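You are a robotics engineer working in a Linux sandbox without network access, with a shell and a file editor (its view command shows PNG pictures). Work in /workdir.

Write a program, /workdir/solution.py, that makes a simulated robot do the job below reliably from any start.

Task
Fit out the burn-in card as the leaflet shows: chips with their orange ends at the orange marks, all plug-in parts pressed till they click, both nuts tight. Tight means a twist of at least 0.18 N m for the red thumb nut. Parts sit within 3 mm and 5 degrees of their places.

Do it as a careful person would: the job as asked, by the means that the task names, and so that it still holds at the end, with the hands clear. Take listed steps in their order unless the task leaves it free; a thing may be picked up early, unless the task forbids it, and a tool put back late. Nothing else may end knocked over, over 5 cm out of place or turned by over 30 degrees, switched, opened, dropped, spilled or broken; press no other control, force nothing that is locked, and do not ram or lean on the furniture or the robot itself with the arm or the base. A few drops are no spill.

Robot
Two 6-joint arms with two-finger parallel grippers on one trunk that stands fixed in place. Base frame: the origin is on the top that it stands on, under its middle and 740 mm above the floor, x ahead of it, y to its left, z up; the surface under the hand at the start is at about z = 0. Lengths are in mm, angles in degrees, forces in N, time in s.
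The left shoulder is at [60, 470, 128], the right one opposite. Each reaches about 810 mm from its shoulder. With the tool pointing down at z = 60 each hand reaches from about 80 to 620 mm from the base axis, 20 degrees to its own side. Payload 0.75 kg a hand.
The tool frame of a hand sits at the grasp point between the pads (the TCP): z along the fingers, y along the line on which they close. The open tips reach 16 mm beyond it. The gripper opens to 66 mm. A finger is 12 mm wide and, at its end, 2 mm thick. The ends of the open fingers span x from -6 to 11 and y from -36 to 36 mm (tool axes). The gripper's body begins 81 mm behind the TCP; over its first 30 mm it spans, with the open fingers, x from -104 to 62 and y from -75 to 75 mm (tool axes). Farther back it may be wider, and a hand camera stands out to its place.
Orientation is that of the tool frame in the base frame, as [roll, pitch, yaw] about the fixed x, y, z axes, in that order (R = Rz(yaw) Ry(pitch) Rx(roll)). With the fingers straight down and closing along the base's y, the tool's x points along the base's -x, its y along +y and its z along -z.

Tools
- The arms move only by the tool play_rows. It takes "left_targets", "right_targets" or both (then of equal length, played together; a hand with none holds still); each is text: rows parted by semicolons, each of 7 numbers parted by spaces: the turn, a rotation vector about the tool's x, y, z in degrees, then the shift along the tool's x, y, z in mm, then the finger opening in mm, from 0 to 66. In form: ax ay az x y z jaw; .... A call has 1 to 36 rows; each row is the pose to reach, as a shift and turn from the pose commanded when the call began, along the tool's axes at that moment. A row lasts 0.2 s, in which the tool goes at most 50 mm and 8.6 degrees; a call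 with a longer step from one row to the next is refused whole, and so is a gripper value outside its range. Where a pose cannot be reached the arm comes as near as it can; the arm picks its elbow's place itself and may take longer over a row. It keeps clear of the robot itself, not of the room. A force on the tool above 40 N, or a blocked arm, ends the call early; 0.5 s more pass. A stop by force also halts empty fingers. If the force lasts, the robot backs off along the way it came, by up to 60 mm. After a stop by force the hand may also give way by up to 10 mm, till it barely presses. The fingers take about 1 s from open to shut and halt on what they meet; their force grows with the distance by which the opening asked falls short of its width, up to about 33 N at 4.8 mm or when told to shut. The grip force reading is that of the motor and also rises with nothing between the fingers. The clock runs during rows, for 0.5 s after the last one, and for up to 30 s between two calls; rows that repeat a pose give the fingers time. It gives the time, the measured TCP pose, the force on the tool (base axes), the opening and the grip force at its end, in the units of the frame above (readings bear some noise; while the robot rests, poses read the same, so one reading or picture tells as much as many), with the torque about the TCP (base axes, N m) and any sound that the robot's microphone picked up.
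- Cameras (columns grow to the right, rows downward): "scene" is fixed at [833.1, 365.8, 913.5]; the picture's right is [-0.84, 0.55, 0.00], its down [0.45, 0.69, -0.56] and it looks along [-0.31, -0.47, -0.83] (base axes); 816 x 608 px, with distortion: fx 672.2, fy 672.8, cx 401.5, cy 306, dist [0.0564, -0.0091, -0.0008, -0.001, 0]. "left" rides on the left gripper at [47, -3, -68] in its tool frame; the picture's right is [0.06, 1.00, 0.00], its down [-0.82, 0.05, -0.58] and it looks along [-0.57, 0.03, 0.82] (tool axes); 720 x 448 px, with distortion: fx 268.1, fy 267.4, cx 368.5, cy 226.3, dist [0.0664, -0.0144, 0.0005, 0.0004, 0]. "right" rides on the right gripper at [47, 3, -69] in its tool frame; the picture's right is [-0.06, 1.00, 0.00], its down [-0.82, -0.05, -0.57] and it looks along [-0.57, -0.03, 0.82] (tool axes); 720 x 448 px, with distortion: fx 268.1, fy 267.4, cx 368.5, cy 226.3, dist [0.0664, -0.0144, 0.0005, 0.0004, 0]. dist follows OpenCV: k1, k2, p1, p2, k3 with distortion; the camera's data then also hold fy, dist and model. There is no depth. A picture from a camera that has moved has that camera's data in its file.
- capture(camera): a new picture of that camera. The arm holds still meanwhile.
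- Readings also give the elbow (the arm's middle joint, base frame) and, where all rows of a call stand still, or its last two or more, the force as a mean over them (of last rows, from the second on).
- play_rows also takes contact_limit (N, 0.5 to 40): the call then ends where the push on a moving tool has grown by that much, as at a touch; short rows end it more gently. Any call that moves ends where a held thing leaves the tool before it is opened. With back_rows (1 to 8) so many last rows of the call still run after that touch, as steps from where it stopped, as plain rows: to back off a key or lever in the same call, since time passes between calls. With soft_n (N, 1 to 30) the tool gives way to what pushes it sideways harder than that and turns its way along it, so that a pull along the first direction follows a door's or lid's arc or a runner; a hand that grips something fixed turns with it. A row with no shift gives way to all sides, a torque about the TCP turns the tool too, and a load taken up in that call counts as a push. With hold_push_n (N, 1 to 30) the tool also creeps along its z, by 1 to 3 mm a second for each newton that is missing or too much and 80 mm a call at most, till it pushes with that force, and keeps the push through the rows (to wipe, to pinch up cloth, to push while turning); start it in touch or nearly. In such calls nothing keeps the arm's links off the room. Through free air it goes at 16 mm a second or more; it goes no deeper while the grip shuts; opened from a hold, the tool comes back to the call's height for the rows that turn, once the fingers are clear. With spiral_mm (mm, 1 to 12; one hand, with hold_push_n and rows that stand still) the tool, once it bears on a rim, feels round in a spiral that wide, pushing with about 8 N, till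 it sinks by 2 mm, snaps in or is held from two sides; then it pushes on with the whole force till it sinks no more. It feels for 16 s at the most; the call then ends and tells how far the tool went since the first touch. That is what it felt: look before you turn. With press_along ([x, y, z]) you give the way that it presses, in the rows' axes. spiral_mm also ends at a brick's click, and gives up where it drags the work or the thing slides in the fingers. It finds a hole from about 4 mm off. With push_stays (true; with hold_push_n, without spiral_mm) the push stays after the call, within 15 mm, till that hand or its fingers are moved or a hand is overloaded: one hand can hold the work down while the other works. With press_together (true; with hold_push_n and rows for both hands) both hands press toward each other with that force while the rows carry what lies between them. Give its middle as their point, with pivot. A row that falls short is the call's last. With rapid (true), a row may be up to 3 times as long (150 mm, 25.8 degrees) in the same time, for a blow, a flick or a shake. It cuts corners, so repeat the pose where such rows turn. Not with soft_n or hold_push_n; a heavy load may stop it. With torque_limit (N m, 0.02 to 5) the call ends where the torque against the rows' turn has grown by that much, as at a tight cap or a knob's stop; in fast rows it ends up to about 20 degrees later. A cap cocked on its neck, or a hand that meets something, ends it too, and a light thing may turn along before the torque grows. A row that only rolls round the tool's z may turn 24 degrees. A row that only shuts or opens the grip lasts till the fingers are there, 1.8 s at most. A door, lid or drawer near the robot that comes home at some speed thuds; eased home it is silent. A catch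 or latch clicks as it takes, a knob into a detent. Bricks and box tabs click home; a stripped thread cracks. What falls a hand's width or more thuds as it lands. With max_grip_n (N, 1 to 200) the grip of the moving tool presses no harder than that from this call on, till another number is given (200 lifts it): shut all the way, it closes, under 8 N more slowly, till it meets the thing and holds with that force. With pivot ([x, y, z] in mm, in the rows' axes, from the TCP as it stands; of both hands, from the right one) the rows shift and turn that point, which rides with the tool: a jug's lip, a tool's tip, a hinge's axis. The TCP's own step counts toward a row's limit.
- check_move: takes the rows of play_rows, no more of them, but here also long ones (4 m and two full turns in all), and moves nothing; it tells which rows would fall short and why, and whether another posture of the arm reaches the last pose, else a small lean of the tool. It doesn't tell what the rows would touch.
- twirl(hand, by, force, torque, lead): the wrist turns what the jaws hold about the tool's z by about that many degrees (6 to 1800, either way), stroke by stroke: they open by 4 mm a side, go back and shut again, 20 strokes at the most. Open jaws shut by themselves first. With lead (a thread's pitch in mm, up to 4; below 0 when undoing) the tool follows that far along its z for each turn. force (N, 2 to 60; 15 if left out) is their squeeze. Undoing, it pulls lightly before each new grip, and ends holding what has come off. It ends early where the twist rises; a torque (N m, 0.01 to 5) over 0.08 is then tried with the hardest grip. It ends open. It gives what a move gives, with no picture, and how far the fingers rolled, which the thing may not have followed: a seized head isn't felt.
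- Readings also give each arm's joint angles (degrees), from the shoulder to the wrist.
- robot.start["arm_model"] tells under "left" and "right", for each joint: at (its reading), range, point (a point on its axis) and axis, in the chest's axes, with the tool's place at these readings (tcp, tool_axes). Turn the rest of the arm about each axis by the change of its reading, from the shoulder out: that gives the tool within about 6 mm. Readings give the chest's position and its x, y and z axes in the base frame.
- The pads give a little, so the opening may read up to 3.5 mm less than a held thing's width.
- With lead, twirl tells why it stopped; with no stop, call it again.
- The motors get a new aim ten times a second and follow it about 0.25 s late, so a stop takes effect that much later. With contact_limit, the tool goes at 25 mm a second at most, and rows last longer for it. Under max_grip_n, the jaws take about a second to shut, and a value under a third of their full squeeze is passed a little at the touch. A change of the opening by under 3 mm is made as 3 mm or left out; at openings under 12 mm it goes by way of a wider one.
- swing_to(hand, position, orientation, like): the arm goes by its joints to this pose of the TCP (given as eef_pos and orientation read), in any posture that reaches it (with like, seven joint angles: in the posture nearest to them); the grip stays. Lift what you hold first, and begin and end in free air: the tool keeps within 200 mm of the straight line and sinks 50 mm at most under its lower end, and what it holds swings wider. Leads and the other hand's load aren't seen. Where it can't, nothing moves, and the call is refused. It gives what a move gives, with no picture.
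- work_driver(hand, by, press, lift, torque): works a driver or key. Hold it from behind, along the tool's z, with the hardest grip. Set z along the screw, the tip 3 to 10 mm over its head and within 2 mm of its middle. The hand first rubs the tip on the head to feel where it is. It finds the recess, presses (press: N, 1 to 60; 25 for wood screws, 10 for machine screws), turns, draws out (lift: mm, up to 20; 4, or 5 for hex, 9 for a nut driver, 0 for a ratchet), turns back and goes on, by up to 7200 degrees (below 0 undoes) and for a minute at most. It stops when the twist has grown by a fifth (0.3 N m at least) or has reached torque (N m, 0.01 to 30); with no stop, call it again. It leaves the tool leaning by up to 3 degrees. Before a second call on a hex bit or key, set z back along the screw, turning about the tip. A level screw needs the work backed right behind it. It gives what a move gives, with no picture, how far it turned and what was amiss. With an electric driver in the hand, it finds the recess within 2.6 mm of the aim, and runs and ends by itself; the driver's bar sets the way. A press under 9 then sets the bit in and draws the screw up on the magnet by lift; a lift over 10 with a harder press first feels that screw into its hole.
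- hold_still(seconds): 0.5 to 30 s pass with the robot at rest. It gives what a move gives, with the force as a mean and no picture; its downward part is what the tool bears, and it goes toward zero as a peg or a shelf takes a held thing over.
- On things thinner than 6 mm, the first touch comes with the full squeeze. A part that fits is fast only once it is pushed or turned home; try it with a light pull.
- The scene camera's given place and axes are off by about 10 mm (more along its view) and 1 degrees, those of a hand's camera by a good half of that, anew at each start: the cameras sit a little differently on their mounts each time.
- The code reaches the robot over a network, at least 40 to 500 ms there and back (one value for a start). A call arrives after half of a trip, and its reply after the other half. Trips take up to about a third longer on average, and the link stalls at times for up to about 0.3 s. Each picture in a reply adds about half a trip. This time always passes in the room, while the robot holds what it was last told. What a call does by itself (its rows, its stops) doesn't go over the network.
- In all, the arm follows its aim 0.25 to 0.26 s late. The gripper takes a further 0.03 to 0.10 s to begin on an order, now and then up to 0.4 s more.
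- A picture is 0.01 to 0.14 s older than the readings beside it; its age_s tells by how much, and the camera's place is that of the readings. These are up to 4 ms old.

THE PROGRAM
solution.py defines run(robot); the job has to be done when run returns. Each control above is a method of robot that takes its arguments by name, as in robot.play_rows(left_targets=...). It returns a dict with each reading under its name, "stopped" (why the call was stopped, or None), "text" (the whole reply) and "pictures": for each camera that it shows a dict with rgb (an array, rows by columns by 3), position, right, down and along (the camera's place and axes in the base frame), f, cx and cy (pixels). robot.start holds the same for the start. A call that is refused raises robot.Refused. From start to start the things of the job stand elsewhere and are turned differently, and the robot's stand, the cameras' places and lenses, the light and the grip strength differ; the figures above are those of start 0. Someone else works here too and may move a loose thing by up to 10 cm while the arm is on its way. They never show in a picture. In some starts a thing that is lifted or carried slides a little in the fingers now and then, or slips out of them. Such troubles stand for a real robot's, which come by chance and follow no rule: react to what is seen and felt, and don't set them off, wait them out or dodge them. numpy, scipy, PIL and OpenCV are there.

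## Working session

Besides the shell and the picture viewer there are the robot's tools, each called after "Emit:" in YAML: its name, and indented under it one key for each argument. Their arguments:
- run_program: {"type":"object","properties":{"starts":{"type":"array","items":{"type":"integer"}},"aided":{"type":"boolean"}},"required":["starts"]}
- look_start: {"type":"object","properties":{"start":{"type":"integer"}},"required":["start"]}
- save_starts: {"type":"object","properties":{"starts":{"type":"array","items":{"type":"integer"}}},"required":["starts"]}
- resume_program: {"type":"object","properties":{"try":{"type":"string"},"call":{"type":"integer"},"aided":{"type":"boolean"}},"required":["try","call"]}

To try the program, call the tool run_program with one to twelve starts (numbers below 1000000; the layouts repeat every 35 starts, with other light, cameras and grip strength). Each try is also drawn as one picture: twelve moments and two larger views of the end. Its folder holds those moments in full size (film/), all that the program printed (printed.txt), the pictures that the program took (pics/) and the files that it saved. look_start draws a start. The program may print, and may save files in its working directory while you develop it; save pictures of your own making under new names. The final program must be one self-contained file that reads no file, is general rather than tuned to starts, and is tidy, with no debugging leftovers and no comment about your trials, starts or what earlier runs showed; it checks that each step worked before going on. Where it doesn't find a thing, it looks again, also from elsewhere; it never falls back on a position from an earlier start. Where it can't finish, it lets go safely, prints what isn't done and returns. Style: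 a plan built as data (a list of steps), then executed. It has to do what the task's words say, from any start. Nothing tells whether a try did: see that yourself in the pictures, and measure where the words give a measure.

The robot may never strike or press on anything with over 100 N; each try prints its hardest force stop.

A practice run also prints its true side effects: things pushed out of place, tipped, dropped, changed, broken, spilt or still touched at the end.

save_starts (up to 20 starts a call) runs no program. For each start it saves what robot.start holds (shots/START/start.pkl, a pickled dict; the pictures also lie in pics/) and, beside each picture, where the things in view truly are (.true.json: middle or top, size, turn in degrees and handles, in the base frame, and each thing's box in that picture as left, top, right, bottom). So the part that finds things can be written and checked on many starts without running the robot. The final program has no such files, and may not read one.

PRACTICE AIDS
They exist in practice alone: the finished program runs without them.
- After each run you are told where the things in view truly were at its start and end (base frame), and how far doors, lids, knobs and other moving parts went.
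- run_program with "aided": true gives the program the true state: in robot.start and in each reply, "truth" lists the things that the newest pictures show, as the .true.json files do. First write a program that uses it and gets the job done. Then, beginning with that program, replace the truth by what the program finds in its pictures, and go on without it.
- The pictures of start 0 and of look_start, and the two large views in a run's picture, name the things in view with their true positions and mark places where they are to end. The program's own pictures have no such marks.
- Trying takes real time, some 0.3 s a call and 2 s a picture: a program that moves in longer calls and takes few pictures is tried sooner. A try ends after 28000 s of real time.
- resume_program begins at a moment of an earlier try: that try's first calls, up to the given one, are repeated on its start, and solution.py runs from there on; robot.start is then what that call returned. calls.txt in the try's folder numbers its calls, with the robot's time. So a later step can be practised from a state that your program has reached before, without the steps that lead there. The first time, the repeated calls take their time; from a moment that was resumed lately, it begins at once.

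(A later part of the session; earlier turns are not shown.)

```bash
cd /workdir; cat src/00_head.py src/10_geom.py src/20_kin.py src/60_arm.py
```

```text
"""Fits out the burn-in card: chips, heat sinks, clamp bar, thumb nuts and plug-in parts.

The card's known shape calibrates the arms and the cameras. Parts are found by colour and
measured by fitting boxes to their edges. A planner chooses hands and grasps, and turns or
passes on a part by way of the table where one grasp will not do.

Lengths are in mm, angles in degrees, and poses are 4 x 4 matrices in the base frame.
"""
import collections
import contextlib
import copy
import functools
import itertools
from dataclasses import dataclass, field

import cv2
import numpy as np
from scipy.optimize import least_squares
from scipy.spatial.transform import Rotation


# ---------------------------------------------------------------- geometry

X, Y, Z = np.eye(3)
CORNERS = np.array(list(itertools.product((-.5, .5), repeat=3)))


def unit(v):
    return v / np.maximum(np.linalg.norm(v, axis=-1, keepdims=True), 1e-12)


def shift(x, y=None, z=None):
    """Pose(s) of a pure translation, from a vector or from three numbers."""
    v = np.asarray(x if y is None else (x, y, z), float)
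    pose = np.zeros(v.shape[:-1] + (4, 4)) + np.eye(4)
    pose[..., :3, 3] = v
    return pose


def turn(axis, angle):
    """Pose(s) of a turn about axis 0, 1 or 2."""
    a = np.radians(np.asarray(angle, float))
    i, j = (axis + 1) % 3, (axis + 2) % 3
    pose = np.zeros(a.shape + (4, 4)) + np.eye(4)
    pose[..., i, i] = pose[..., j, j] = np.cos(a)
    pose[..., j, i] = np.sin(a)
    pose[..., i, j] = -np.sin(a)
    return pose


def twist(v):
    """Pose(s) from a shift and a rotation vector, six numbers each."""
    v = np.asarray(v, float)
    pose = shift(v[..., :3])
    pose[..., :3, :3] = Rotation.from_rotvec(v[..., 3:], degrees=True).as_matrix()
    return pose


def untwist(pose):
    turned = Rotation.from_matrix(pose[..., :3, :3]).as_rotvec(degrees=True)
    return np.concatenate([pose[..., :3, 3], turned], -1)


def frame(x, y, z, origin=(0, 0, 0)):
    pose = shift(origin)
    pose[:3, :3] = Rotation.from_matrix(np.column_stack([x, y, z])).as_matrix()
    return pose


def inv(pose):
    out = np.zeros(pose.shape) + np.eye(4)
    out[..., :3, :3] = np.swapaxes(pose[..., :3, :3], -1, -2)
    out[..., :3, 3] = -(out[..., :3, :3] @ pose[..., :3, 3:])[..., 0]
    return out


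def carry(pose, points):
    """Points moved by one pose, or by each pose of a stack."""
    points = np.asarray(points, float)
    if pose.ndim == 2:
        return points @ pose[:3, :3].T + pose[:3, 3]
    return points @ np.swapaxes(pose[..., :3, :3], -1, -2) + pose[..., None, :3, 3]


def nudge(pose, v):
    """The pose shifted, and turned about its own origin, along the base axes."""
    out = twist(v) @ shift(-pose[:3, 3]) @ pose
    out[..., :3, 3] += pose[:3, 3]
    return out


def offset(pose, other):
    """The nudge that brings a pose to the other one."""
    v = untwist(other @ inv(pose))
    v[..., :3] = other[..., :3, 3] - pose[..., :3, 3]
    return v


def apart(pose, other):
    """Distance and angle between two poses."""
    v = offset(pose, other)
    return np.linalg.norm(v[..., :3], axis=-1), np.linalg.norm(v[..., 3:], axis=-1)


def heading(v):
    return np.degrees(np.arctan2(v[..., 1], v[..., 0]))


# ---------------------------------------------------------------- kinematics

JOINT_AXES = (2, 1, 1, 2, 1, 2)
LINKS = shift([(0, 0, 0), (59.55, 0, 300), (0, 0, 200), (0, 0, 100), (0, 0, 0), (0, 0, 199.75)])
JOINT_LOW = np.array([-100, -40, 19, -150, 8, -170.])
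JOINT_HIGH = np.array([100, 68, 160, 150, 122, 170.])


def joint_frames(shoulder, q):
    """The frame of each joint after its turn, and last that of the tool."""
    pose, frames = shift(shoulder), []
    for k, axis in enumerate(JOINT_AXES):
        frames.append(pose @ turn(axis, q[..., k]))
        pose = frames[-1] @ LINKS[k]
    return frames + [pose]


def forward(shoulder, q):
    return joint_frames(shoulder, q)[-1]


def inverse(shoulder, tool):
    """Joint angles (elbow up, wrist unflipped) for tool pose(s); NaN where out of reach."""
    wrist = (tool @ inv(LINKS[5]))[..., :3, 3] - shoulder
    upper, fore = np.linalg.norm(LINKS[1, :3, 3]), LINKS[2, 2, 3] + LINKS[3, 2, 3]
    crook = np.arctan2(LINKS[1, 0, 3], LINKS[1, 2, 3])
    span = np.linalg.norm(wrist, axis=-1)
    with np.errstate(invalid="ignore"):
        lift = np.arccos((upper ** 2 + span ** 2 - fore ** 2) / (2 * upper * span))
        bend = np.arccos((span ** 2 - upper ** 2 - fore ** 2) / (2 * upper * fore))
    q = [heading(wrist), np.degrees(np.arccos(wrist[..., 2] / span) - lift - crook), np.degrees(bend + crook)]
    rest = inv(turn(2, q[0]) @ turn(1, q[1] + q[2])) @ tool
    q += [heading(rest[..., :3, 2]), np.degrees(np.arccos(np.clip(rest[..., 2, 2], -1, 1))),
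          np.degrees(np.arctan2(rest[..., 2, 1], -rest[..., 2, 0]))]
    return np.stack(q, -1)


def within_limits(q, margin=0.):
    return ((q >= JOINT_LOW + margin) & (q <= JOINT_HIGH - margin)).all(-1)


def jacobian(shoulder, q):
    """The tool's nudge for one degree of each joint, as columns."""
    return offset(forward(shoulder, q), forward(shoulder, q + .01 * np.eye(6))).T / .01


def joints_near(shoulder, q, tool):
    """Refines coarse joint angles by the finer reading of the tool's pose."""
    slopes = jacobian(shoulder, q)
    return q + slopes.T @ np.linalg.solve(slopes @ slopes.T + .05 * np.eye(6), offset(forward(shoulder, q), tool))


# ---------------------------------------------------------------- moving an arm

SHOULDER = np.eye(6)[1]
CRUISE = 40.  # no hand travels lower than this, in case something has been moved into its way


class Mishap(Exception):
    """Something went wrong that a fresh look and another try may put right."""


def read_pose(reply, side):
    pose = shift(reply[f"{side}_eef_pos"])
    pose[:3, :3] = Rotation.from_euler("xyz", reply[f"{side}_orientation"], degrees=True).as_matrix()
    return pose


class Arm:
    """One arm. `q` is what its joints read and `aim` what they were last told; friction keeps the two apart."""
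    STIFFNESS = np.array([43, 265, 227, 10.4, 37, 10.4])  # N m per radian
    LAGS = np.array([[-.17, -.2, -.9, -.17, -.2, -.17], [.17, 0, .05, .17, .2, .17]])  # falling, rising
    LEEWAY = np.array([[.3, 1, .8, .3, .4, .3], [.3, .3, .5, .3, .4, .3]])  # how far the true lags may differ
    RELUCTANCE = np.array([1.5, .05, 30, .05, .05, .05])  # to use a joint for fine moves

    def __init__(self, robot, side):
        self.robot, self.side = robot, side
        self.signs = np.array([-1, 1, 1, -1, 1, -1] if side == "left" else [1] * 6)
        self.shoulder = np.add(robot.start["chest position"], robot.start["arm_model"][side]["point"][1])
        mount = inv(read_pose(robot.start, side)) @ View(robot.start["pictures"][side]).pose
        self.model = Calibration(self.shoulder, mount)
        self.lags, self.jaw, self.clicked = self.LAGS.copy(), OPEN, False
        self.part = self.held_width = None
        self.grasped = self.hold = None  # the part's pose in the tool's frame: as it was taken, and as it was last seen
        self.read(robot.start)
        self.lose_aim()

    @property
    def tool(self):
        return self.model.tool(self.q)

    def read(self, reply):
        coarse = np.delete(reply[f"{self.side}_joint angles"], 2) * self.signs
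        self.q = joints_near(self.shoulder, coarse, read_pose(reply, self.side))
        self.width = reply[f"{self.side}_grip_width"]
        self.force = np.array(reply[f"{self.side}_ft_force"])
        self.stopped = reply["stopped"]
        self.listen(reply)

    def listen(self, reply):
        """A part snaps as it goes home, and pops if it comes out again."""
        sounds = str(reply.get("heard"))
        if "snap" in sounds or "pop" in sounds:
            self.clicked = sounds.rfind("snap") > sounds.rfind("pop")

    def lag(self, q, rising):
        """How far the aim has to lead each joint. Raising the arm takes the more, the farther it reaches out."""
        load = np.sin(np.radians(np.cumsum(q[[1, 2, 4]]) + (11, 0, 0))) @ (.56, .3, .1)
        return np.where(rising, self.lags[1], self.lags[0]) - np.where(rising, .5, 2.9) * max(load, .1) * SHOULDER

    def learn_lag(self, steps):
        """Adapts to the lag that is left after a move through free air."""
        surprise = (self.aim - self.q - self.lag(self.q, steps > 0)).clip(-.5, .5) * (np.abs(steps) > .02)
        self.lags[(steps > 0).astype(int), range(6)] += (.5 + .4 * SHOULDER) * surprise
        self.lags = self.lags.clip(self.LAGS - self.LEEWAY, self.LAGS + self.LEEWAY)

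    def slack(self):
        """The aim at which the arm stays where it is and pushes on nothing."""
        return self.q + (self.lag(self.q, True) + self.lag(self.q, False)) / 2

    def lose_aim(self):
        self.aim, self.aim_known = self.slack(), False

    def regain_aim(self):
        """Rows count from the aim, so after a stop it is set outright. For free air only."""
        if not self.aim_known:
            aim = np.clip(self.aim, JOINT_LOW, JOINT_HIGH)
            pose = forward(self.shoulder, aim)
            self.read(self.robot.swing_to(
                hand=self.side, position=pose[:3, 3].tolist(), like=np.insert(aim * self.signs, 2, 0).tolist(),
                orientation=Rotation.from_matrix(pose[:3, :3]).as_euler("xyz", degrees=True).tolist()))
            self.aim, self.aim_known = aim, not self.stopped

    def play(self, aims, jaw=None, rest=0, **options):
        """Plays a row for each aim, with more put in where one would be too long, and rests for some rows."""
        self.jaw = self.jaw if jaw is None else float(np.clip(jaw, 0, OPEN))
        aims = np.vstack([self.aim, aims, *[aims[-1]] * rest])
        poses = forward(self.shoulder, aims)
        distance, angle = apart(poses[:-1], poses[1:])
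        longest = np.where(np.diff(aims[:, :5], axis=0).any(1), 8.4, 23.)  # a pure roll may be faster
        counts = np.ceil(np.maximum(distance / 49, angle / longest)).astype(int).clip(1)
        aims = np.vstack([np.linspace(a, b, n + 1)[1:] for a, b, n in zip(aims, aims[1:], counts)])
        for chunk in np.split(aims, range(36, len(aims), 36)):
            moves = untwist(inv(forward(self.shoulder, self.aim)) @ forward(self.shoulder, chunk))
            rows = ";".join(" ".join(f"{v:.3f}" for v in (*move[3:], *move[:3], self.jaw)) for move in moves)
            self.read(self.robot.play_rows(**{f"{self.side}_targets": rows}, **options))
            self.aim = chunk[-1]
            if self.stopped:
                self.lose_aim()
                raise Mishap(f"the {self.side} arm was stopped: {self.stopped}")

    def ease(self, aim, rows=2, rest=2):
        self.play(np.linspace(self.aim, aim, rows + 1)[1:], rest=rest)

    def grip(self, jaw, squeeze=200):
        self.play([self.aim], jaw, max_grip_n=squeeze)

    def paced(self, path, speed):
        """Rows along a path of joint angles, `speed` mm a row at most, starting and ending gently."""
        distance, angle = apart(forward(self.shoulder, path[:-1]), forward(self.shoulder, path[1:]))
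        effort = np.maximum.reduce([distance / speed, angle / min(8, speed / 2), np.abs(np.diff(path, axis=0)).max(1) / 10])
        done = np.concatenate([[0], np.cumsum(effort)])
        count = int(np.ceil(done[-1] + 1))
        pace = np.minimum(1, (np.minimum(np.arange(count), np.arange(count)[::-1]) + 1) / 2)
        marks = np.cumsum(pace) / pace.sum() * done[-1]
        return np.column_stack([np.interp(marks, done, column) for column in path.T])

    def follow(self, path, speed, jaw=None):
        """Takes the joints along a path, each aim leading by the lag that friction causes."""
        if not (np.isfinite(path).all() and within_limits(path[-1], -1.5)):
            raise Mishap(f"the {self.side} arm cannot reach that far")
        rows = self.paced(np.vstack([self.q, path]), speed)
        steps, lag, aims = np.diff(np.vstack([self.q, rows]), axis=0), self.aim - self.q, []
        for row, step in zip(rows, steps):
            kept = lag.clip(self.lag(row, False) - .3, self.lag(row, True) + .3)
            lag = np.where(np.abs(step) < .02, kept, self.lag(row, step > 0))
            aims.append(row + lag)
        self.play(aims, jaw, rest=1)
        if np.abs(self.q - rows[-1]).max() > 4:
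            self.lose_aim()
            raise Mishap(f"the {self.side} arm did not get where it was sent")

    def glide(self, tool, speed):
        """Moves the tool in a straight line."""
        start = self.tool
        self.follow(self.model.joints(nudge(start, np.linspace(0, 1, 9)[1:, None] * offset(start, tool))), speed)

    def rise(self, height, speed=12.):
        """Lifts the tool: straight up where the arm can, else by the shoulder."""
        above = shift(0, 0, height) @ self.tool
        if within_limits(self.model.joints(above)):
            self.glide(above, speed)
        else:
            self.follow([self.q + height / self.slopes(TIP)[2, 1] * SHOULDER], speed)

    def slopes(self, point):
        """The nudge of a point of the tool for one degree of each joint, as columns."""
        return offset(self.tool @ shift(point), self.model.tool(self.q + .01 * np.eye(6)) @ shift(point)).T / .01

    def step(self, steps, rows=2):
        """Moves some joints by small angles, and leaves the aims of the others as they are."""
        goal = self.q + steps
        self.ease(np.where(steps == 0, self.aim, goal + self.lag(goal, steps > 0)), rows)

    def trim(self, tool, point, tolerance=.25, turning=.6):
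        """Sets the wrist so that lowering the shoulder will bring a point of the tool to where that pose has it.

        Wrist and shoulder are the joints that make small moves best. `turning` counts a degree of heading in mm.
        """
        weights = np.array([1, 1, 1, .15, .15, turning])
        for _ in range(5):
            slopes = weights[:, None] * self.slopes(point)
            error = weights * offset(self.tool @ shift(point), tool @ shift(point))
            steps = np.linalg.solve(slopes.T @ slopes + np.diag(self.RELUCTANCE ** 2), slopes.T @ error)
            steps *= (np.abs(steps) * np.linalg.norm(slopes, axis=0) > tolerance) * (1 - SHOULDER)
            if not steps.any():
                break
            self.step(steps)
            self.learn_lag(steps)

    def height(self, point):
        return carry(self.tool, point)[2]

    def lower(self, height, point):
        """Lowers a point of the tool by the shoulder alone, to a height or till it is held up. Gives how far it stays above."""
        drop = self.height(point) - height
        for stage in np.linspace(height + drop, height, int(np.ceil(max(drop - .3, 0) / 8)) + 1)[1:]:
            self.step((stage - self.height(point)) / self.slopes(point)[2, 1] * SHOULDER, 3)
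            if self.height(point) > stage + 2:
                break
        return self.height(point) - height

    def hang(self, height, point):
        """Brings a point of the tool to a height in free air: by the shoulder alone, and from above."""
        for _ in range(6):
            drop = self.height(point) - height
            if -1 < drop < .8 and self.aim[1] - self.q[1] > self.lag(self.q, True)[1] - .2:
                break
            drop -= 0 if 0 < drop < 3 else 1.2 if drop > 0 else 3
            steps = drop / -self.slopes(point)[2, 1] * SHOULDER
            self.step(steps, int(np.ceil(abs(drop) / 6)) + 1)
            self.learn_lag(steps)

    def approach(self, tool, point, height, jaw=None):
        """Sets the joints for a pose, except that the shoulder holds a point of the tool that high above it."""
        goal = self.model.joints(tool)
        for _ in range(3):
            if jaw in (None, self.jaw) and (np.abs(goal - self.q) < (.25, 90, .35, 2, 2, 2)).all():
                break
            steps = goal + (height + 8) / self.slopes(point)[2, 1] * SHOULDER - self.q
            self.follow([self.q + steps], 12., jaw)
            self.learn_lag(steps)
        self.hang(carry(tool, point)[2] + height, point)

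    def press(self, tool, force, point):
        """Pushes a point of the tool down with about that force, on the vertical through a pose."""
        q = self.model.joints(shift(0, 0, self.height(point) - carry(tool, point)[2]) @ tool)
        slopes = self.slopes(point)
        torques = np.degrees(-force * slopes[2]) / 1000
        self.ease(q + self.lag(q, np.linalg.solve(slopes, -np.eye(6)[2]) > 0) + np.degrees(torques / self.STIFFNESS), 3)

    def relax(self):
        """Takes the push off the tool and leaves it where it is."""
        self.ease(self.slack(), 3, 0)

    def hand_points(self, jaw=None):
        if self.part:
            return np.vstack([finger_points(self.width), carry(self.hold, self.part.kind.rims.points), self.part.kind.solid(self.hold)])
        jaw = self.width if jaw is None else jaw
        return finger_points(max(jaw, self.width), min(jaw, self.width))

    def travel(self, goal, space, jaw=None, margin=14):
        """Goes to joint angles, with the shoulder raised as far as it takes to pass over everything."""
        if not within_limits(goal, -1.5):
            raise Mishap(f"the {self.side} arm cannot reach that far")
        straight, lifts, points = np.linspace(self.q, goal, 41), np.arange(0, 80, 2.), self.hand_points(jaw)
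        raised = straight[:, None] - lifts[:, None] * SHOULDER
        frames = self.model.frames(raised)
        able = ((raised[..., 1] >= JOINT_LOW[1]) | (lifts == 0)) & (carry(frames[-1], points)[..., 2].min(-1) > CRUISE)
        for berth in (margin, 6, 2):
            free = able & (space.clearance(frames, points, berth) > 0)
            if free.any(1).all():
                break
        else:
            raise Mishap(f"there is no clear way for the {self.side} arm")
        needed = lifts[free.argmax(1)]
        apart_by = np.abs(np.arange(41)[:, None] - np.arange(41)).clip(1) - 1
        lift = (needed - apart_by * np.abs(goal - self.q).max() / 60).max(1).clip(0)
        lift = np.minimum(lift, np.where(free, lifts, 0).max(1))
        path = np.vstack([straight - lift[:, None] * SHOULDER, goal])
        if not self.aim_known:
            self.follow(np.linspace(self.q, path[0] - SHOULDER, 3), 20.)
            self.regain_aim()
        self.follow(np.vstack([np.linspace(a, b, 4)[1:] for a, b in zip([self.q, *path], path)]), 45., jaw)

    def capture(self):
        """A picture from the hand's camera, at the pose that the calibration gives it."""
        reply = self.robot.capture(camera=self.side)
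        self.listen(reply)
        view = View(reply["pictures"][self.side])
        self.q = joints_near(self.shoulder, self.q, view.pose @ inv(self.model.given_mount))
        view.q, view.opening = self.q, self.width
        self.place_view(view)
        return view

    def place_view(self, view):
        tool = self.model.tool(view.q)
        view.pose, view.free = tool @ self.model.mount(), np.ones_like(view.free)
        mask_fingers(view, tool, view.opening, 4 if self.model.finger_sights else 25)

    def viewpoints(self, target, distance, slants, space, margin):
        """Joint angles from which the camera sees the target past the fingers, and its lines of sight."""
        slant, azimuth, roll = (v.ravel() for v in np.meshgrid(slants, np.arange(0, 360, 20), np.arange(0, 360, 30)))
        sights = shift(target) @ turn(2, azimuth) @ turn(1, 180 - slant) @ turn(2, roll)
        q = self.model.joints(sights @ shift(0, 0, -distance) @ inv(SIGHT))
        good = within_limits(q, 3) & (np.abs(q[:, 3]) < 80) & (q[:, 4] > 20)
        q, sights = q[good], sights[good]
        good = space.clearance(self.model.frames(q), self.hand_points(OPEN), margin) > 0
        return q[good], sights[good, :3, 2]
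```

```bash
cd /workdir; cat src/40_card.py src/42_parts.py src/45_hand.py src/70_planner.py
```

```text
# ---------------------------------------------------------------- the card

BOARD_Z = 23.6
BOARD_SIZE = (185., 264.5)
CARD_SIZE = (190., 270., BOARD_Z)
STUD_TOP = 92.
STUDS = {"S1": (-55., -118.), "S2": (-55., 118.)}
CHANNELS = (-75., -25., 25., 75.)
# Sockets by name: middle (x, y), outer size (x, y) and height, in the card's frame.
SOCKETS = {
    **{f"U{k + 1}": (-55., y, 42., 34., 5.7) for k, y in enumerate(CHANNELS)},
    **{f"R{k + 1}": (8., y, 36., 26., 8.6) for k, y in enumerate(CHANNELS)},
    "F1": (64., -100., 21., 32., 8.6), "F2": (64., -58., 21., 32., 8.6),
    "J1": (64., -8., 32., 21., 8.6), "J2": (64., 34., 32., 21., 8.6),
    "K1": (64., 94., 30., 38., 8.6),
}
WHITE, BLACK, ORANGE, GREEN = (.5, 0, .5), (0, -1, 0), (1, -.5, -.5), (-1, 1, 0)


def rectangle(x, y, z, length, width, counts, tint):
    """The four sides of a level rectangle, each as (outward, middle, edges)."""
    for outward, count in zip((X, -X, Y, -Y), counts):
        middle = np.array([x, y, z]) + outward * (length / 2, width / 2, 0)
        half = np.cross(Z, outward) * (length / 2, width / 2, 0)
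        yield outward, middle, Edges.line(middle - half, middle + half, outward, count, tint)


def card_outline():
    """All edges of the card, and for each point on which side of its wall the eye has to be (0: any)."""
    pieces = []
    for name, (x, y, length, width, height) in SOCKETS.items():
        black = name.startswith("U")
        top = rectangle(x, y, BOARD_Z + height, length, width, [4] * 4, BLACK if black else WHITE)
        pieces += [(e, -1 if black else 0) for _, _, e in top]
        if black:
            pieces += [(e, 1) for _, _, e in rectangle(x, y, BOARD_Z, length, width, [4] * 4, BLACK)]
            pieces += [(e, 0) for _, _, e in rectangle(-30.3, y, BOARD_Z, 5.5, 30.5, [3, 0, 1, 1], ORANGE)]
    pieces += [(e, 0) for _, _, e in rectangle(0, 0, BOARD_Z, *BOARD_SIZE, [24, 24, 18, 18], GREEN)]
    return Edges.join([e for e, _ in pieces]), np.concatenate([np.full(len(e.points), s) for e, s in pieces])


CARD_EDGES, CARD_EDGE_SIDES = card_outline()


def card_edges(eye):
    return CARD_EDGES.only(CARD_EDGE_SIDES * ((eye - CARD_EDGES.points) * CARD_EDGES.outward).sum(1) >= 0)



# ---------------------------------------------------------------- the parts

TURNS = np.array([frame(x, y, np.cross(x, y)) for x, y in itertools.product(np.vstack([np.eye(3), -np.eye(3)]), repeat=2)
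                  if x @ y == 0])


def block(pose, size):
    return carry(pose, CORNERS * size)


@dataclass(eq=False)
class Kind:
    """A kind of part: a prism about its z, which points up once it is fitted."""
    name: str
    colour: str
    size: tuple
    count: int
    sides: int = 4
    bevel: float = .35
    marks: tuple = ()  # level patches: x, y, z, length, width, colour
    holes: tuple = ()  # through holes along z: x, diameter
    hub: float = 0.  # how far a collar stands out below
    fins: int = 0  # plates across x, whose tips are all there is of the top
    label: tuple = None  # what tells the top from the other faces: length, width, and its ink
    shade: float = None  # tells drab kinds apart: the log of their brightness against the ground
    halves: int = 2  # in how many turns about z it fits its place
    flips: bool = False  # whether it also fits upside down
    closings: tuple = (0, 1, 2)  # the axes along which fingers can close on it

    def __post_init__(self):
        self.size = np.array(self.size, float)
        angles = np.arange(self.sides) * 360 / self.sides
        normals = carry(turn(2, angles), [X])[:, 0]
        ring = carry(turn(2, angles + 180 / self.sides), [X])[:, 0] / np.cos(np.pi / self.sides)
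        tops, feet = ((ring + way * Z) * (self.size - self.bevel) / 2 for way in (1, -1))
        self.corners = np.vstack([tops, feet])
        lines = [line for k in range(self.sides) for line in (
            (tops[k - 1], tops[k], Z, normals[k]), (feet[k - 1], feet[k], -Z, normals[k]),
            (feet[k], tops[k], normals[k], normals[(k + 1) % self.sides]))]
        counts = [int(np.clip(np.linalg.norm(b - a) / 3.5, 2, 30)) for a, b, _, _ in lines]
        combs = [self.fins > 0 and m[2] > .5 and abs(n[1]) > .5 for _, _, m, n in lines]
        counts = np.where(combs, self.fins, counts)
        self.rims = Edges.join([Edges.line(a, b, m + n, count, trim=1.06 if comb else .85)
                                for (a, b, m, n), count, comb in zip(lines, counts, combs)])
        self.rim_faces = np.repeat([line[2:] for line in lines], counts, 0)
        self.details = [edges for x, y, z, length, width, _ in self.marks
                        for _, _, edges in rectangle(x, y, z, length, width, [3] * 4, (0, 0, 0))]
        ring = carry(turn(2, np.arange(0, 360, 30)), [X])[:, 0]
        self.details += [Edges((x, 0, self.size[2] / 2) + diameter / 2 * ring, np.cross(Z, ring), ring, 0 * ring)
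                         for x, diameter in self.holes]
        # Turns that leave the outline nearly as it is, and those after which the part fits its place just as well.
        self.lookalikes = TURNS[np.abs(np.abs(TURNS[:, :3, :3]) @ self.size - self.size).max(1) < 2.5]
        self.equals = turn(2, np.arange(self.halves) * 360 / self.halves)
        if self.flips:
            self.equals = np.vstack([self.equals, self.equals @ turn(0, 180)])

    def facing(self, eyes):
        """For each rim point, the cosines under which its two faces are seen."""
        return (unit(eyes[..., None, :] - self.rims.points)[..., None, :] * self.rim_faces).sum(-1)

    def silhouette(self, eye):
        facing = self.facing(eye)
        edges = self.rims.only(facing.prod(1) < 0)
        edges.tint = np.full_like(edges.tint, 1 / 3)
        return edges

    def edges(self, eye, details=True):
        facing = self.facing(eye)
        creases = (facing.min(1) > .25) & (np.abs((self.rim_faces[:, 0] * self.rim_faces[:, 1]).sum(1)) < .1)
        seen = [self.rims.only((facing.prod(1) < 0) | creases)]
        return Edges.join(seen + [e for e in self.details if details and unit(eye - e.points[0])[2] > .3])

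    def rests(self):
        """The distinct ways to lie on a level top, as turns."""
        ways = []
        for way in TURNS:
            twins = self.equals if self.colour == "chip" else self.lookalikes
            if not any(np.allclose((way @ twin)[2, :3], old[2, :3]) for twin in twins for old in ways):
                ways.append(way)
        return np.array(ways)

    @property
    def squat(self):
        """Whether it lies best the way that it is fitted."""
        return self.size[2] < self.size[:2].min()

    @property
    def foot(self):
        return -self.size[2] / 2 - self.hub

    def solid(self, pose):
        patches = [(0, 0, self.foot, *self.size[:2] / 2)] + [mark[:5] for mark in self.marks]
        patches = [block(pose @ shift(x, y, z), (length, width, 0)) for x, y, z, length, width in patches]
        return np.concatenate([carry(pose, self.corners), *patches], -2)

    def set_on(self, poses, height):
        """The poses, raised or lowered till the part's lowest point is at that height."""
        return shift((height - self.solid(poses)[..., 2].min(-1))[..., None] * Z) @ poses


# Inks: the colours that they add, and a window (across, along; in half millimetres) that their strokes never fill.
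DARK_INK, PALE_INK = ((-.6, -.4, 0), (3, 15)), ((.5, .5, 0), (3, 15))
GOLD, FIN_TIPS = ((.5, .5, -1), (15, 3)), ((.2, .2, 0), (15, 15))
CHIP = Kind("chip", "chip", (34, 25.5, 12.6), 4, bevel=0, halves=1,
            marks=((-2.27, 0, 8.5, 18.1, 18.1, "dark"), (13.65, 0, 6.3, 6.7, 25.5, "orange")))
SINK = Kind("heat sink", "drab", (44, 35.8, 28.4), 4, bevel=0, fins=10, label=(36, 26, FIN_TIPS), shade=-1.3)
BAR = Kind("clamp bar", "drab", (262, 20, 10), 1, bevel=0, holes=((-118, 10), (118, 10)), shade=.15, flips=True, closings=(1,))
NUT = Kind("thumb nut", "red", (29, 29, 12), 2, sides=12, bevel=0, holes=((0, 8.5),), hub=4., halves=12, closings=(0,))
YELLOW_LOAD = Kind("yellow load module", "yellow", (28, 18, 28), 1, label=(5, 12, DARK_INK))
RED_LOAD = Kind("red load module", "red", (28, 18, 28), 1, label=(5, 12, PALE_INK))
WHITE_LOAD = Kind("white load module", "drab", (28, 18, 28), 1, label=(5, 12, DARK_INK), shade=.22)
BLUE_LOAD = Kind("blue load module", "blue", (28, 18, 28), 1, label=(5, 12, PALE_INK))
FUSE = Kind("fuse holder", "orange", (24, 13, 26), 2, label=(15, 6, DARK_INK))
RELAY = Kind("relay", "drab", (30, 22, 30), 1, label=(20, 7, DARK_INK), shade=-.12)
PLUG = Kind("shorting plug", "drab", (24, 13, 26), 2, label=(17, 4, GOLD), shade=-1.)
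KINDS = [BAR, CHIP, SINK, NUT, YELLOW_LOAD, RED_LOAD, WHITE_LOAD, BLUE_LOAD, FUSE, RELAY, PLUG]


@dataclass(eq=False)
class Part:
    """A part that has been found. Till it is `oriented`, any lookalike of its pose may be the true one."""
    kind: Kind
    pose: np.ndarray
    oriented: bool = False
    site: str = None  # where on the card it has been fitted

    def solid(self):
        return self.kind.solid(self.pose)


# ---------------------------------------------------------------- the hand

OPEN = 66.
TIP = np.array([3.4, 0, 16.5])
# Each finger as its camera sees it, y counted outward from the pad: knuckle, tip (three corners), inner rim.
FINGER_OUTLINES = {
    -1: np.array([(15.9, 18.9, -22), (8., 2.4, 16.5), (8., -.2, 16.5), (-1.5, -.3, 16.5), (-20.1, 4.9, -35)]),
    1: np.array([(16.5, 18.5, -22), (8.5, 1.4, 16.9), (8.5, .3, 16.9), (-1.2, .1, 16.3), (-19.8, 5.4, -35)]),
}
# Sections through a finger: z, least and greatest x, thickness.
FINGER_SECTIONS = ((16.5, -1.5, 8.3, 2.3), (11, -3.5, 9.5, 5), (5.5, -5.5, 10.5, 7.5), (0, -7, 11.5, 10),
                   (-8, -10.5, 13, 13), (-16, -14, 15, 16.5), (-25, -18, 17, 20), (-35, -22, 20, 24),
                   (-47, -27, 25, 29), (-60, -30, 28, 29))
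HAND_BODY = np.array(
    [(x, y, z) for x, z in ((-40, -105), (-40, -76), (-17, -76), (6, -76), (28, -76), (28, -105))
     for y in np.linspace(-77, 77, 8)]
    + [(x, y, z) for x, z in ((42, -68), (59, -73), (60, -96)) for y in (-12, 12)]
    + [(x, y, z) for x, z in ((-60, -105), (-80, -98), (-96, -89), (-107, -106), (-118, -124)) for y in (-22, 0, 22)])
# The line of sight that runs just clear of the fingertips, as a frame whose z points along it.
SIGHT = shift(47, 0, -68) @ turn(1, -18)


def finger_outline(side, opening):
    return (FINGER_OUTLINES[side] + (0, opening / 2, 0)) * (1, side, 1)


def finger_edges(opening):
    pieces, dark = [], (-.33,) * 3
    for side in (-1, 1):
        knuckle, outer, inner, lower, rim = finger_outline(side, opening)
        pieces += [Edges.line(outer, knuckle, (1, side, 1), 14, dark, .9),
                   Edges.line(inner, lower, (0, -side, .5), 5, dark, .7),
                   Edges.line(lower, rim, (-.5, -side, 0), 14, dark, .9)]
    return Edges.join(pieces)


def mask_fingers(view, tool, opening, margin):
    """Marks the pixels that the hand itself takes up."""
    view.free[:4] = 0
    for side in (-1, 1):
        pixels = view.project(carry(tool, finger_outline(side, opening)))
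        below = pixels[-1] + 600 * unit(pixels[-1] - pixels[-2])
        beside = pixels[0] + (600 * side, -10)
        shape = np.round(np.vstack([beside, pixels, below, (beside[0], below[1])])).astype(np.int32)
        cv2.fillPoly(view.free, [shape], 0)
        cv2.polylines(view.free, [shape], True, 0, 2 * margin)


def finger_points(opening, shut=None):
    """Points on the room that the fingers sweep between an opening and a narrower one."""
    inner = (opening if shut is None else shut) / 2
    points = []
    for z, low, high, thickness in FINGER_SECTIONS:
        outer = opening / 2 + thickness
        points += [(x, outer, z) for x in np.linspace(low, high, 2 + int((high - low) / 12))]
        points += [(x, y, z) for x in (low, high) for y in (inner, (inner + outer) / 2)]
    return np.vstack([points, np.array(points) * (1, -1, 1)])


def link_points(frames):
    """Points along the middle of the upper arm, the forearm and the wrist."""
    return np.concatenate([carry(frames[1], [(0, 0, 130), (0, 0, 190), (0, 0, 250), (0, 0, 300)]),
                           carry(frames[2], [(0, 0, z) for z in (0, 60, 120, 180, 240, 300)]),
                           carry(frames[-1], [(0, 0, -165), (0, 0, -130)])], -2)


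# ---------------------------------------------------------------- choosing hands and grasps

HOVER = 42.  # how high over a part the hand stops to look
GAPE = 10.  # how much wider than a part the fingers open
REGRASP_COST = 1.
PAD = np.array([(x, 0, z) for z in range(-20, 17) for x in range(-16, 17)
                if -1.5 - .36 * (16.5 - z) < x < 8.3 + .2 * (16.5 - z)])


def upward(pose):
    """That axis of a pose which points up most."""
    axis = np.abs(pose[2, :3]).argmax()
    return pose[:3, axis] * np.sign(pose[2, axis])


@dataclass
class Grasps:
    """Ways to hold a part: poses of the tool in the part's frame, the widths held, and how poor each hold is."""
    poses: np.ndarray
    widths: np.ndarray
    flaws: np.ndarray

    @staticmethod
    @functools.cache
    def of(kind):
        """A round part is held on the axis about which the wrist rolls, others by the middle of the fingertips."""
        poses, widths, flaws = [], [], []
        step, tip = (5, TIP * Z) if kind.sides > 4 else (15, TIP)
        sideways = (0,) if kind.sides > 4 else range(-60, 61, 15) if kind is BAR else (-3, 0, 3)
        for axis in kind.closings:
            across, along = np.delete(np.eye(3), axis, 0)
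            face = kind.size * (1, max(np.tan(np.pi / kind.sides), .4), 1) / 2 + 1e-6
            for way, angle, u, v in itertools.product((1, -1), range(0, 360, step), sideways, (-3, 0, 2, 6)):
                closing = way * np.eye(3)[axis]
                pose = frame(np.cross(closing, along), closing, along, u * across + v * along) @ turn(1, angle) @ shift(-tip)
                pad = carry(pose, PAD)
                pad = pad[(np.abs(pad) < face).all(1)]
                if len(pad) >= 35 and (np.abs(carry(pose, HAND_BODY)) > kind.size / 2 + 12).any(1).all():
                    poses.append(pose)
                    widths.append(kind.size[axis])
                    flaws.append(.6 * (1 - ramp(len(pad), 35, 170)) + .04 * np.linalg.norm(pad.mean(0)[:2]))
        return Grasps(np.array(poses), np.array(widths), np.array(flaws))

    @staticmethod
    def pokes(kind):
        """Poses of the shut fingertips on a part's top, with their lower corner at its middle."""
        yaw, lean = (v.ravel() for v in np.meshgrid(np.arange(0, 360, 15), np.arange(-45, 46, 5)))
        corner = TIP - 4 * np.sign(lean)[:, None] * X
        poses = shift(0, 0, kind.solid(np.eye(4))[:, 2].max()) @ turn(2, yaw) @ turn(1, 180 + lean) @ shift(-corner)
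        return Grasps(poses, 0 * yaw, .1 * np.abs(np.sin(np.radians(yaw))))


def hold_costs(arm, space, poses, grasps, lean_cost, among=True):
    """How awkward each grasp is at each pose of a part; infinite where the arm cannot take it."""
    ups = np.array([upward(pose) for pose in poses])
    costs = np.full((len(poses), len(grasps.poses)), np.inf)
    closing, pointing = (np.einsum("pi,pij,gj->pg", ups, poses[:, :3, :3], grasps.poses[:, :3, axis]) for axis in (1, 2))
    for width in np.unique(grasps.widths):
        which, how = np.nonzero((np.abs(closing) < .2) & (pointing < -.45) & (grasps.widths == width) & among)
        tools = poses[which] @ grasps.poses[how]
        q = arm.model.joints(tools)
        which, how, tools, q = (column[within_limits(q, 2)] for column in (which, how, tools, q))
        above = arm.model.joints(shift(HOVER * ups[which]) @ tools)
        good = within_limits(above, 2) & (np.abs(q - above).max(1) < 40)
        which, how, q, above = which[good], how[good], q[good], above[good]
        frames, fingers = arm.model.frames(q), finger_points(min(width + GAPE, OPEN), width)
        room = space.clearance(frames, fingers, 2)
        strain = (ramp(np.minimum(q[:, 2], above[:, 2]), 45, 20) ** 2 + ramp(np.minimum(q[:, 4], above[:, 4]), 30, 8)
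                  + .5 * ramp(np.abs(q[:, 3]), 60, 150) + .2 * ramp(np.abs(q[:, 5]), 90, 170))
        lean, slant = (np.degrees(np.arccos(np.clip(-frames[-1][:, 2, :3] @ way, -1, 1))) for way in (Z, unit(Z - .58 * X)))
        cramped = space.above(carry(frames[-1], fingers), 5) < -3
        awkward = .4 * cramped + .6 * strain + lean_cost * (lean / 45) ** 2 + .1 * (slant / 45) ** 2
        costs[which, how] = np.where(room > 0, awkward, np.inf)
    return costs + grasps.flaws / 2


def resting_poses(kind, spots, rests):
    """The poses in which a part may be set down at each spot, given the ways in which it is to lie."""
    yaws = np.arange(0, 180, 5) if kind is BAR else np.arange(0, 360, 30)
    ways = kind.set_on((turn(2, yaws)[:, None] @ rests).reshape(-1, 4, 4), 0)
    return (shift(spots)[:, None] @ ways).reshape(-1, 4, 4)


@dataclass
class Move:
    """One carry of a part: the grasp in its frame, and the pose that it is brought to."""
    arm: Arm
    grasp: np.ndarray
    width: float
    place: np.ndarray
    final: bool
    cost: float


def plan_move(arms, space, part, goals, places, lean_cost):
    """The first carry of the cheapest series that brings a part to one of the goals, or None.

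    The part may be set down at `places` on its way, to be taken anew by the same hand or the other.
    """
    kind, grasps = part.kind, Grasps.of(part.kind)
    count = len(grasps.poses)

    def costs(poses, leaning=.25, among=np.ones(2 * count, bool)):
        return np.hstack([hold_costs(arm, space, poses, grasps, leaning, among[k * count:][:count])
                          for k, arm in enumerate(arms)]).astype(np.float32)

    def move(state, place, final, cost):
        twin = kind.equals[starts[:, state].argmin()]
        return Move(arms[state // count], twin @ grasps.poses[state % count], grasps.widths[state % count],
                    place @ inv(twin), final, cost)

    starts, ends = costs(part.pose @ kind.equals), costs(goals, lean_cost)
    first, last = starts.min(0), ends.min(0)
    state = (first + last).argmin()
    best = move(state, goals[ends[:, state].argmin()], True, (first + last)[state])
    useful = np.isfinite(first) | np.isfinite(last)
    handy = np.tile(grasps.flaws < np.median(grasps.flaws), 2)
    table = np.full((len(places), 2 * count), np.inf, np.float32)
    for regrasps, among in ((1, useful), (3, handy & ~useful)):
        if not len(places) or best.cost <= first.min() + last.min() + min(regrasps, 2) * REGRASP_COST + .6:
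            break
        table = np.minimum(table, np.vstack([costs(some, among=among) for some in np.split(places, range(36, len(places), 36))]))
        onward = last
        for _ in range(regrasps):
            onward = table + (table + np.minimum(last, onward.reshape(-1, 2 * count).min(0))).min(1, keepdims=True) + REGRASP_COST
        totals = first + onward
        place, state = np.unravel_index(totals.argmin(), totals.shape)
        if totals[place, state] < best.cost:
            best = move(state, places[place], False, totals[place, state])
    return best if np.isfinite(best.cost) else None
```

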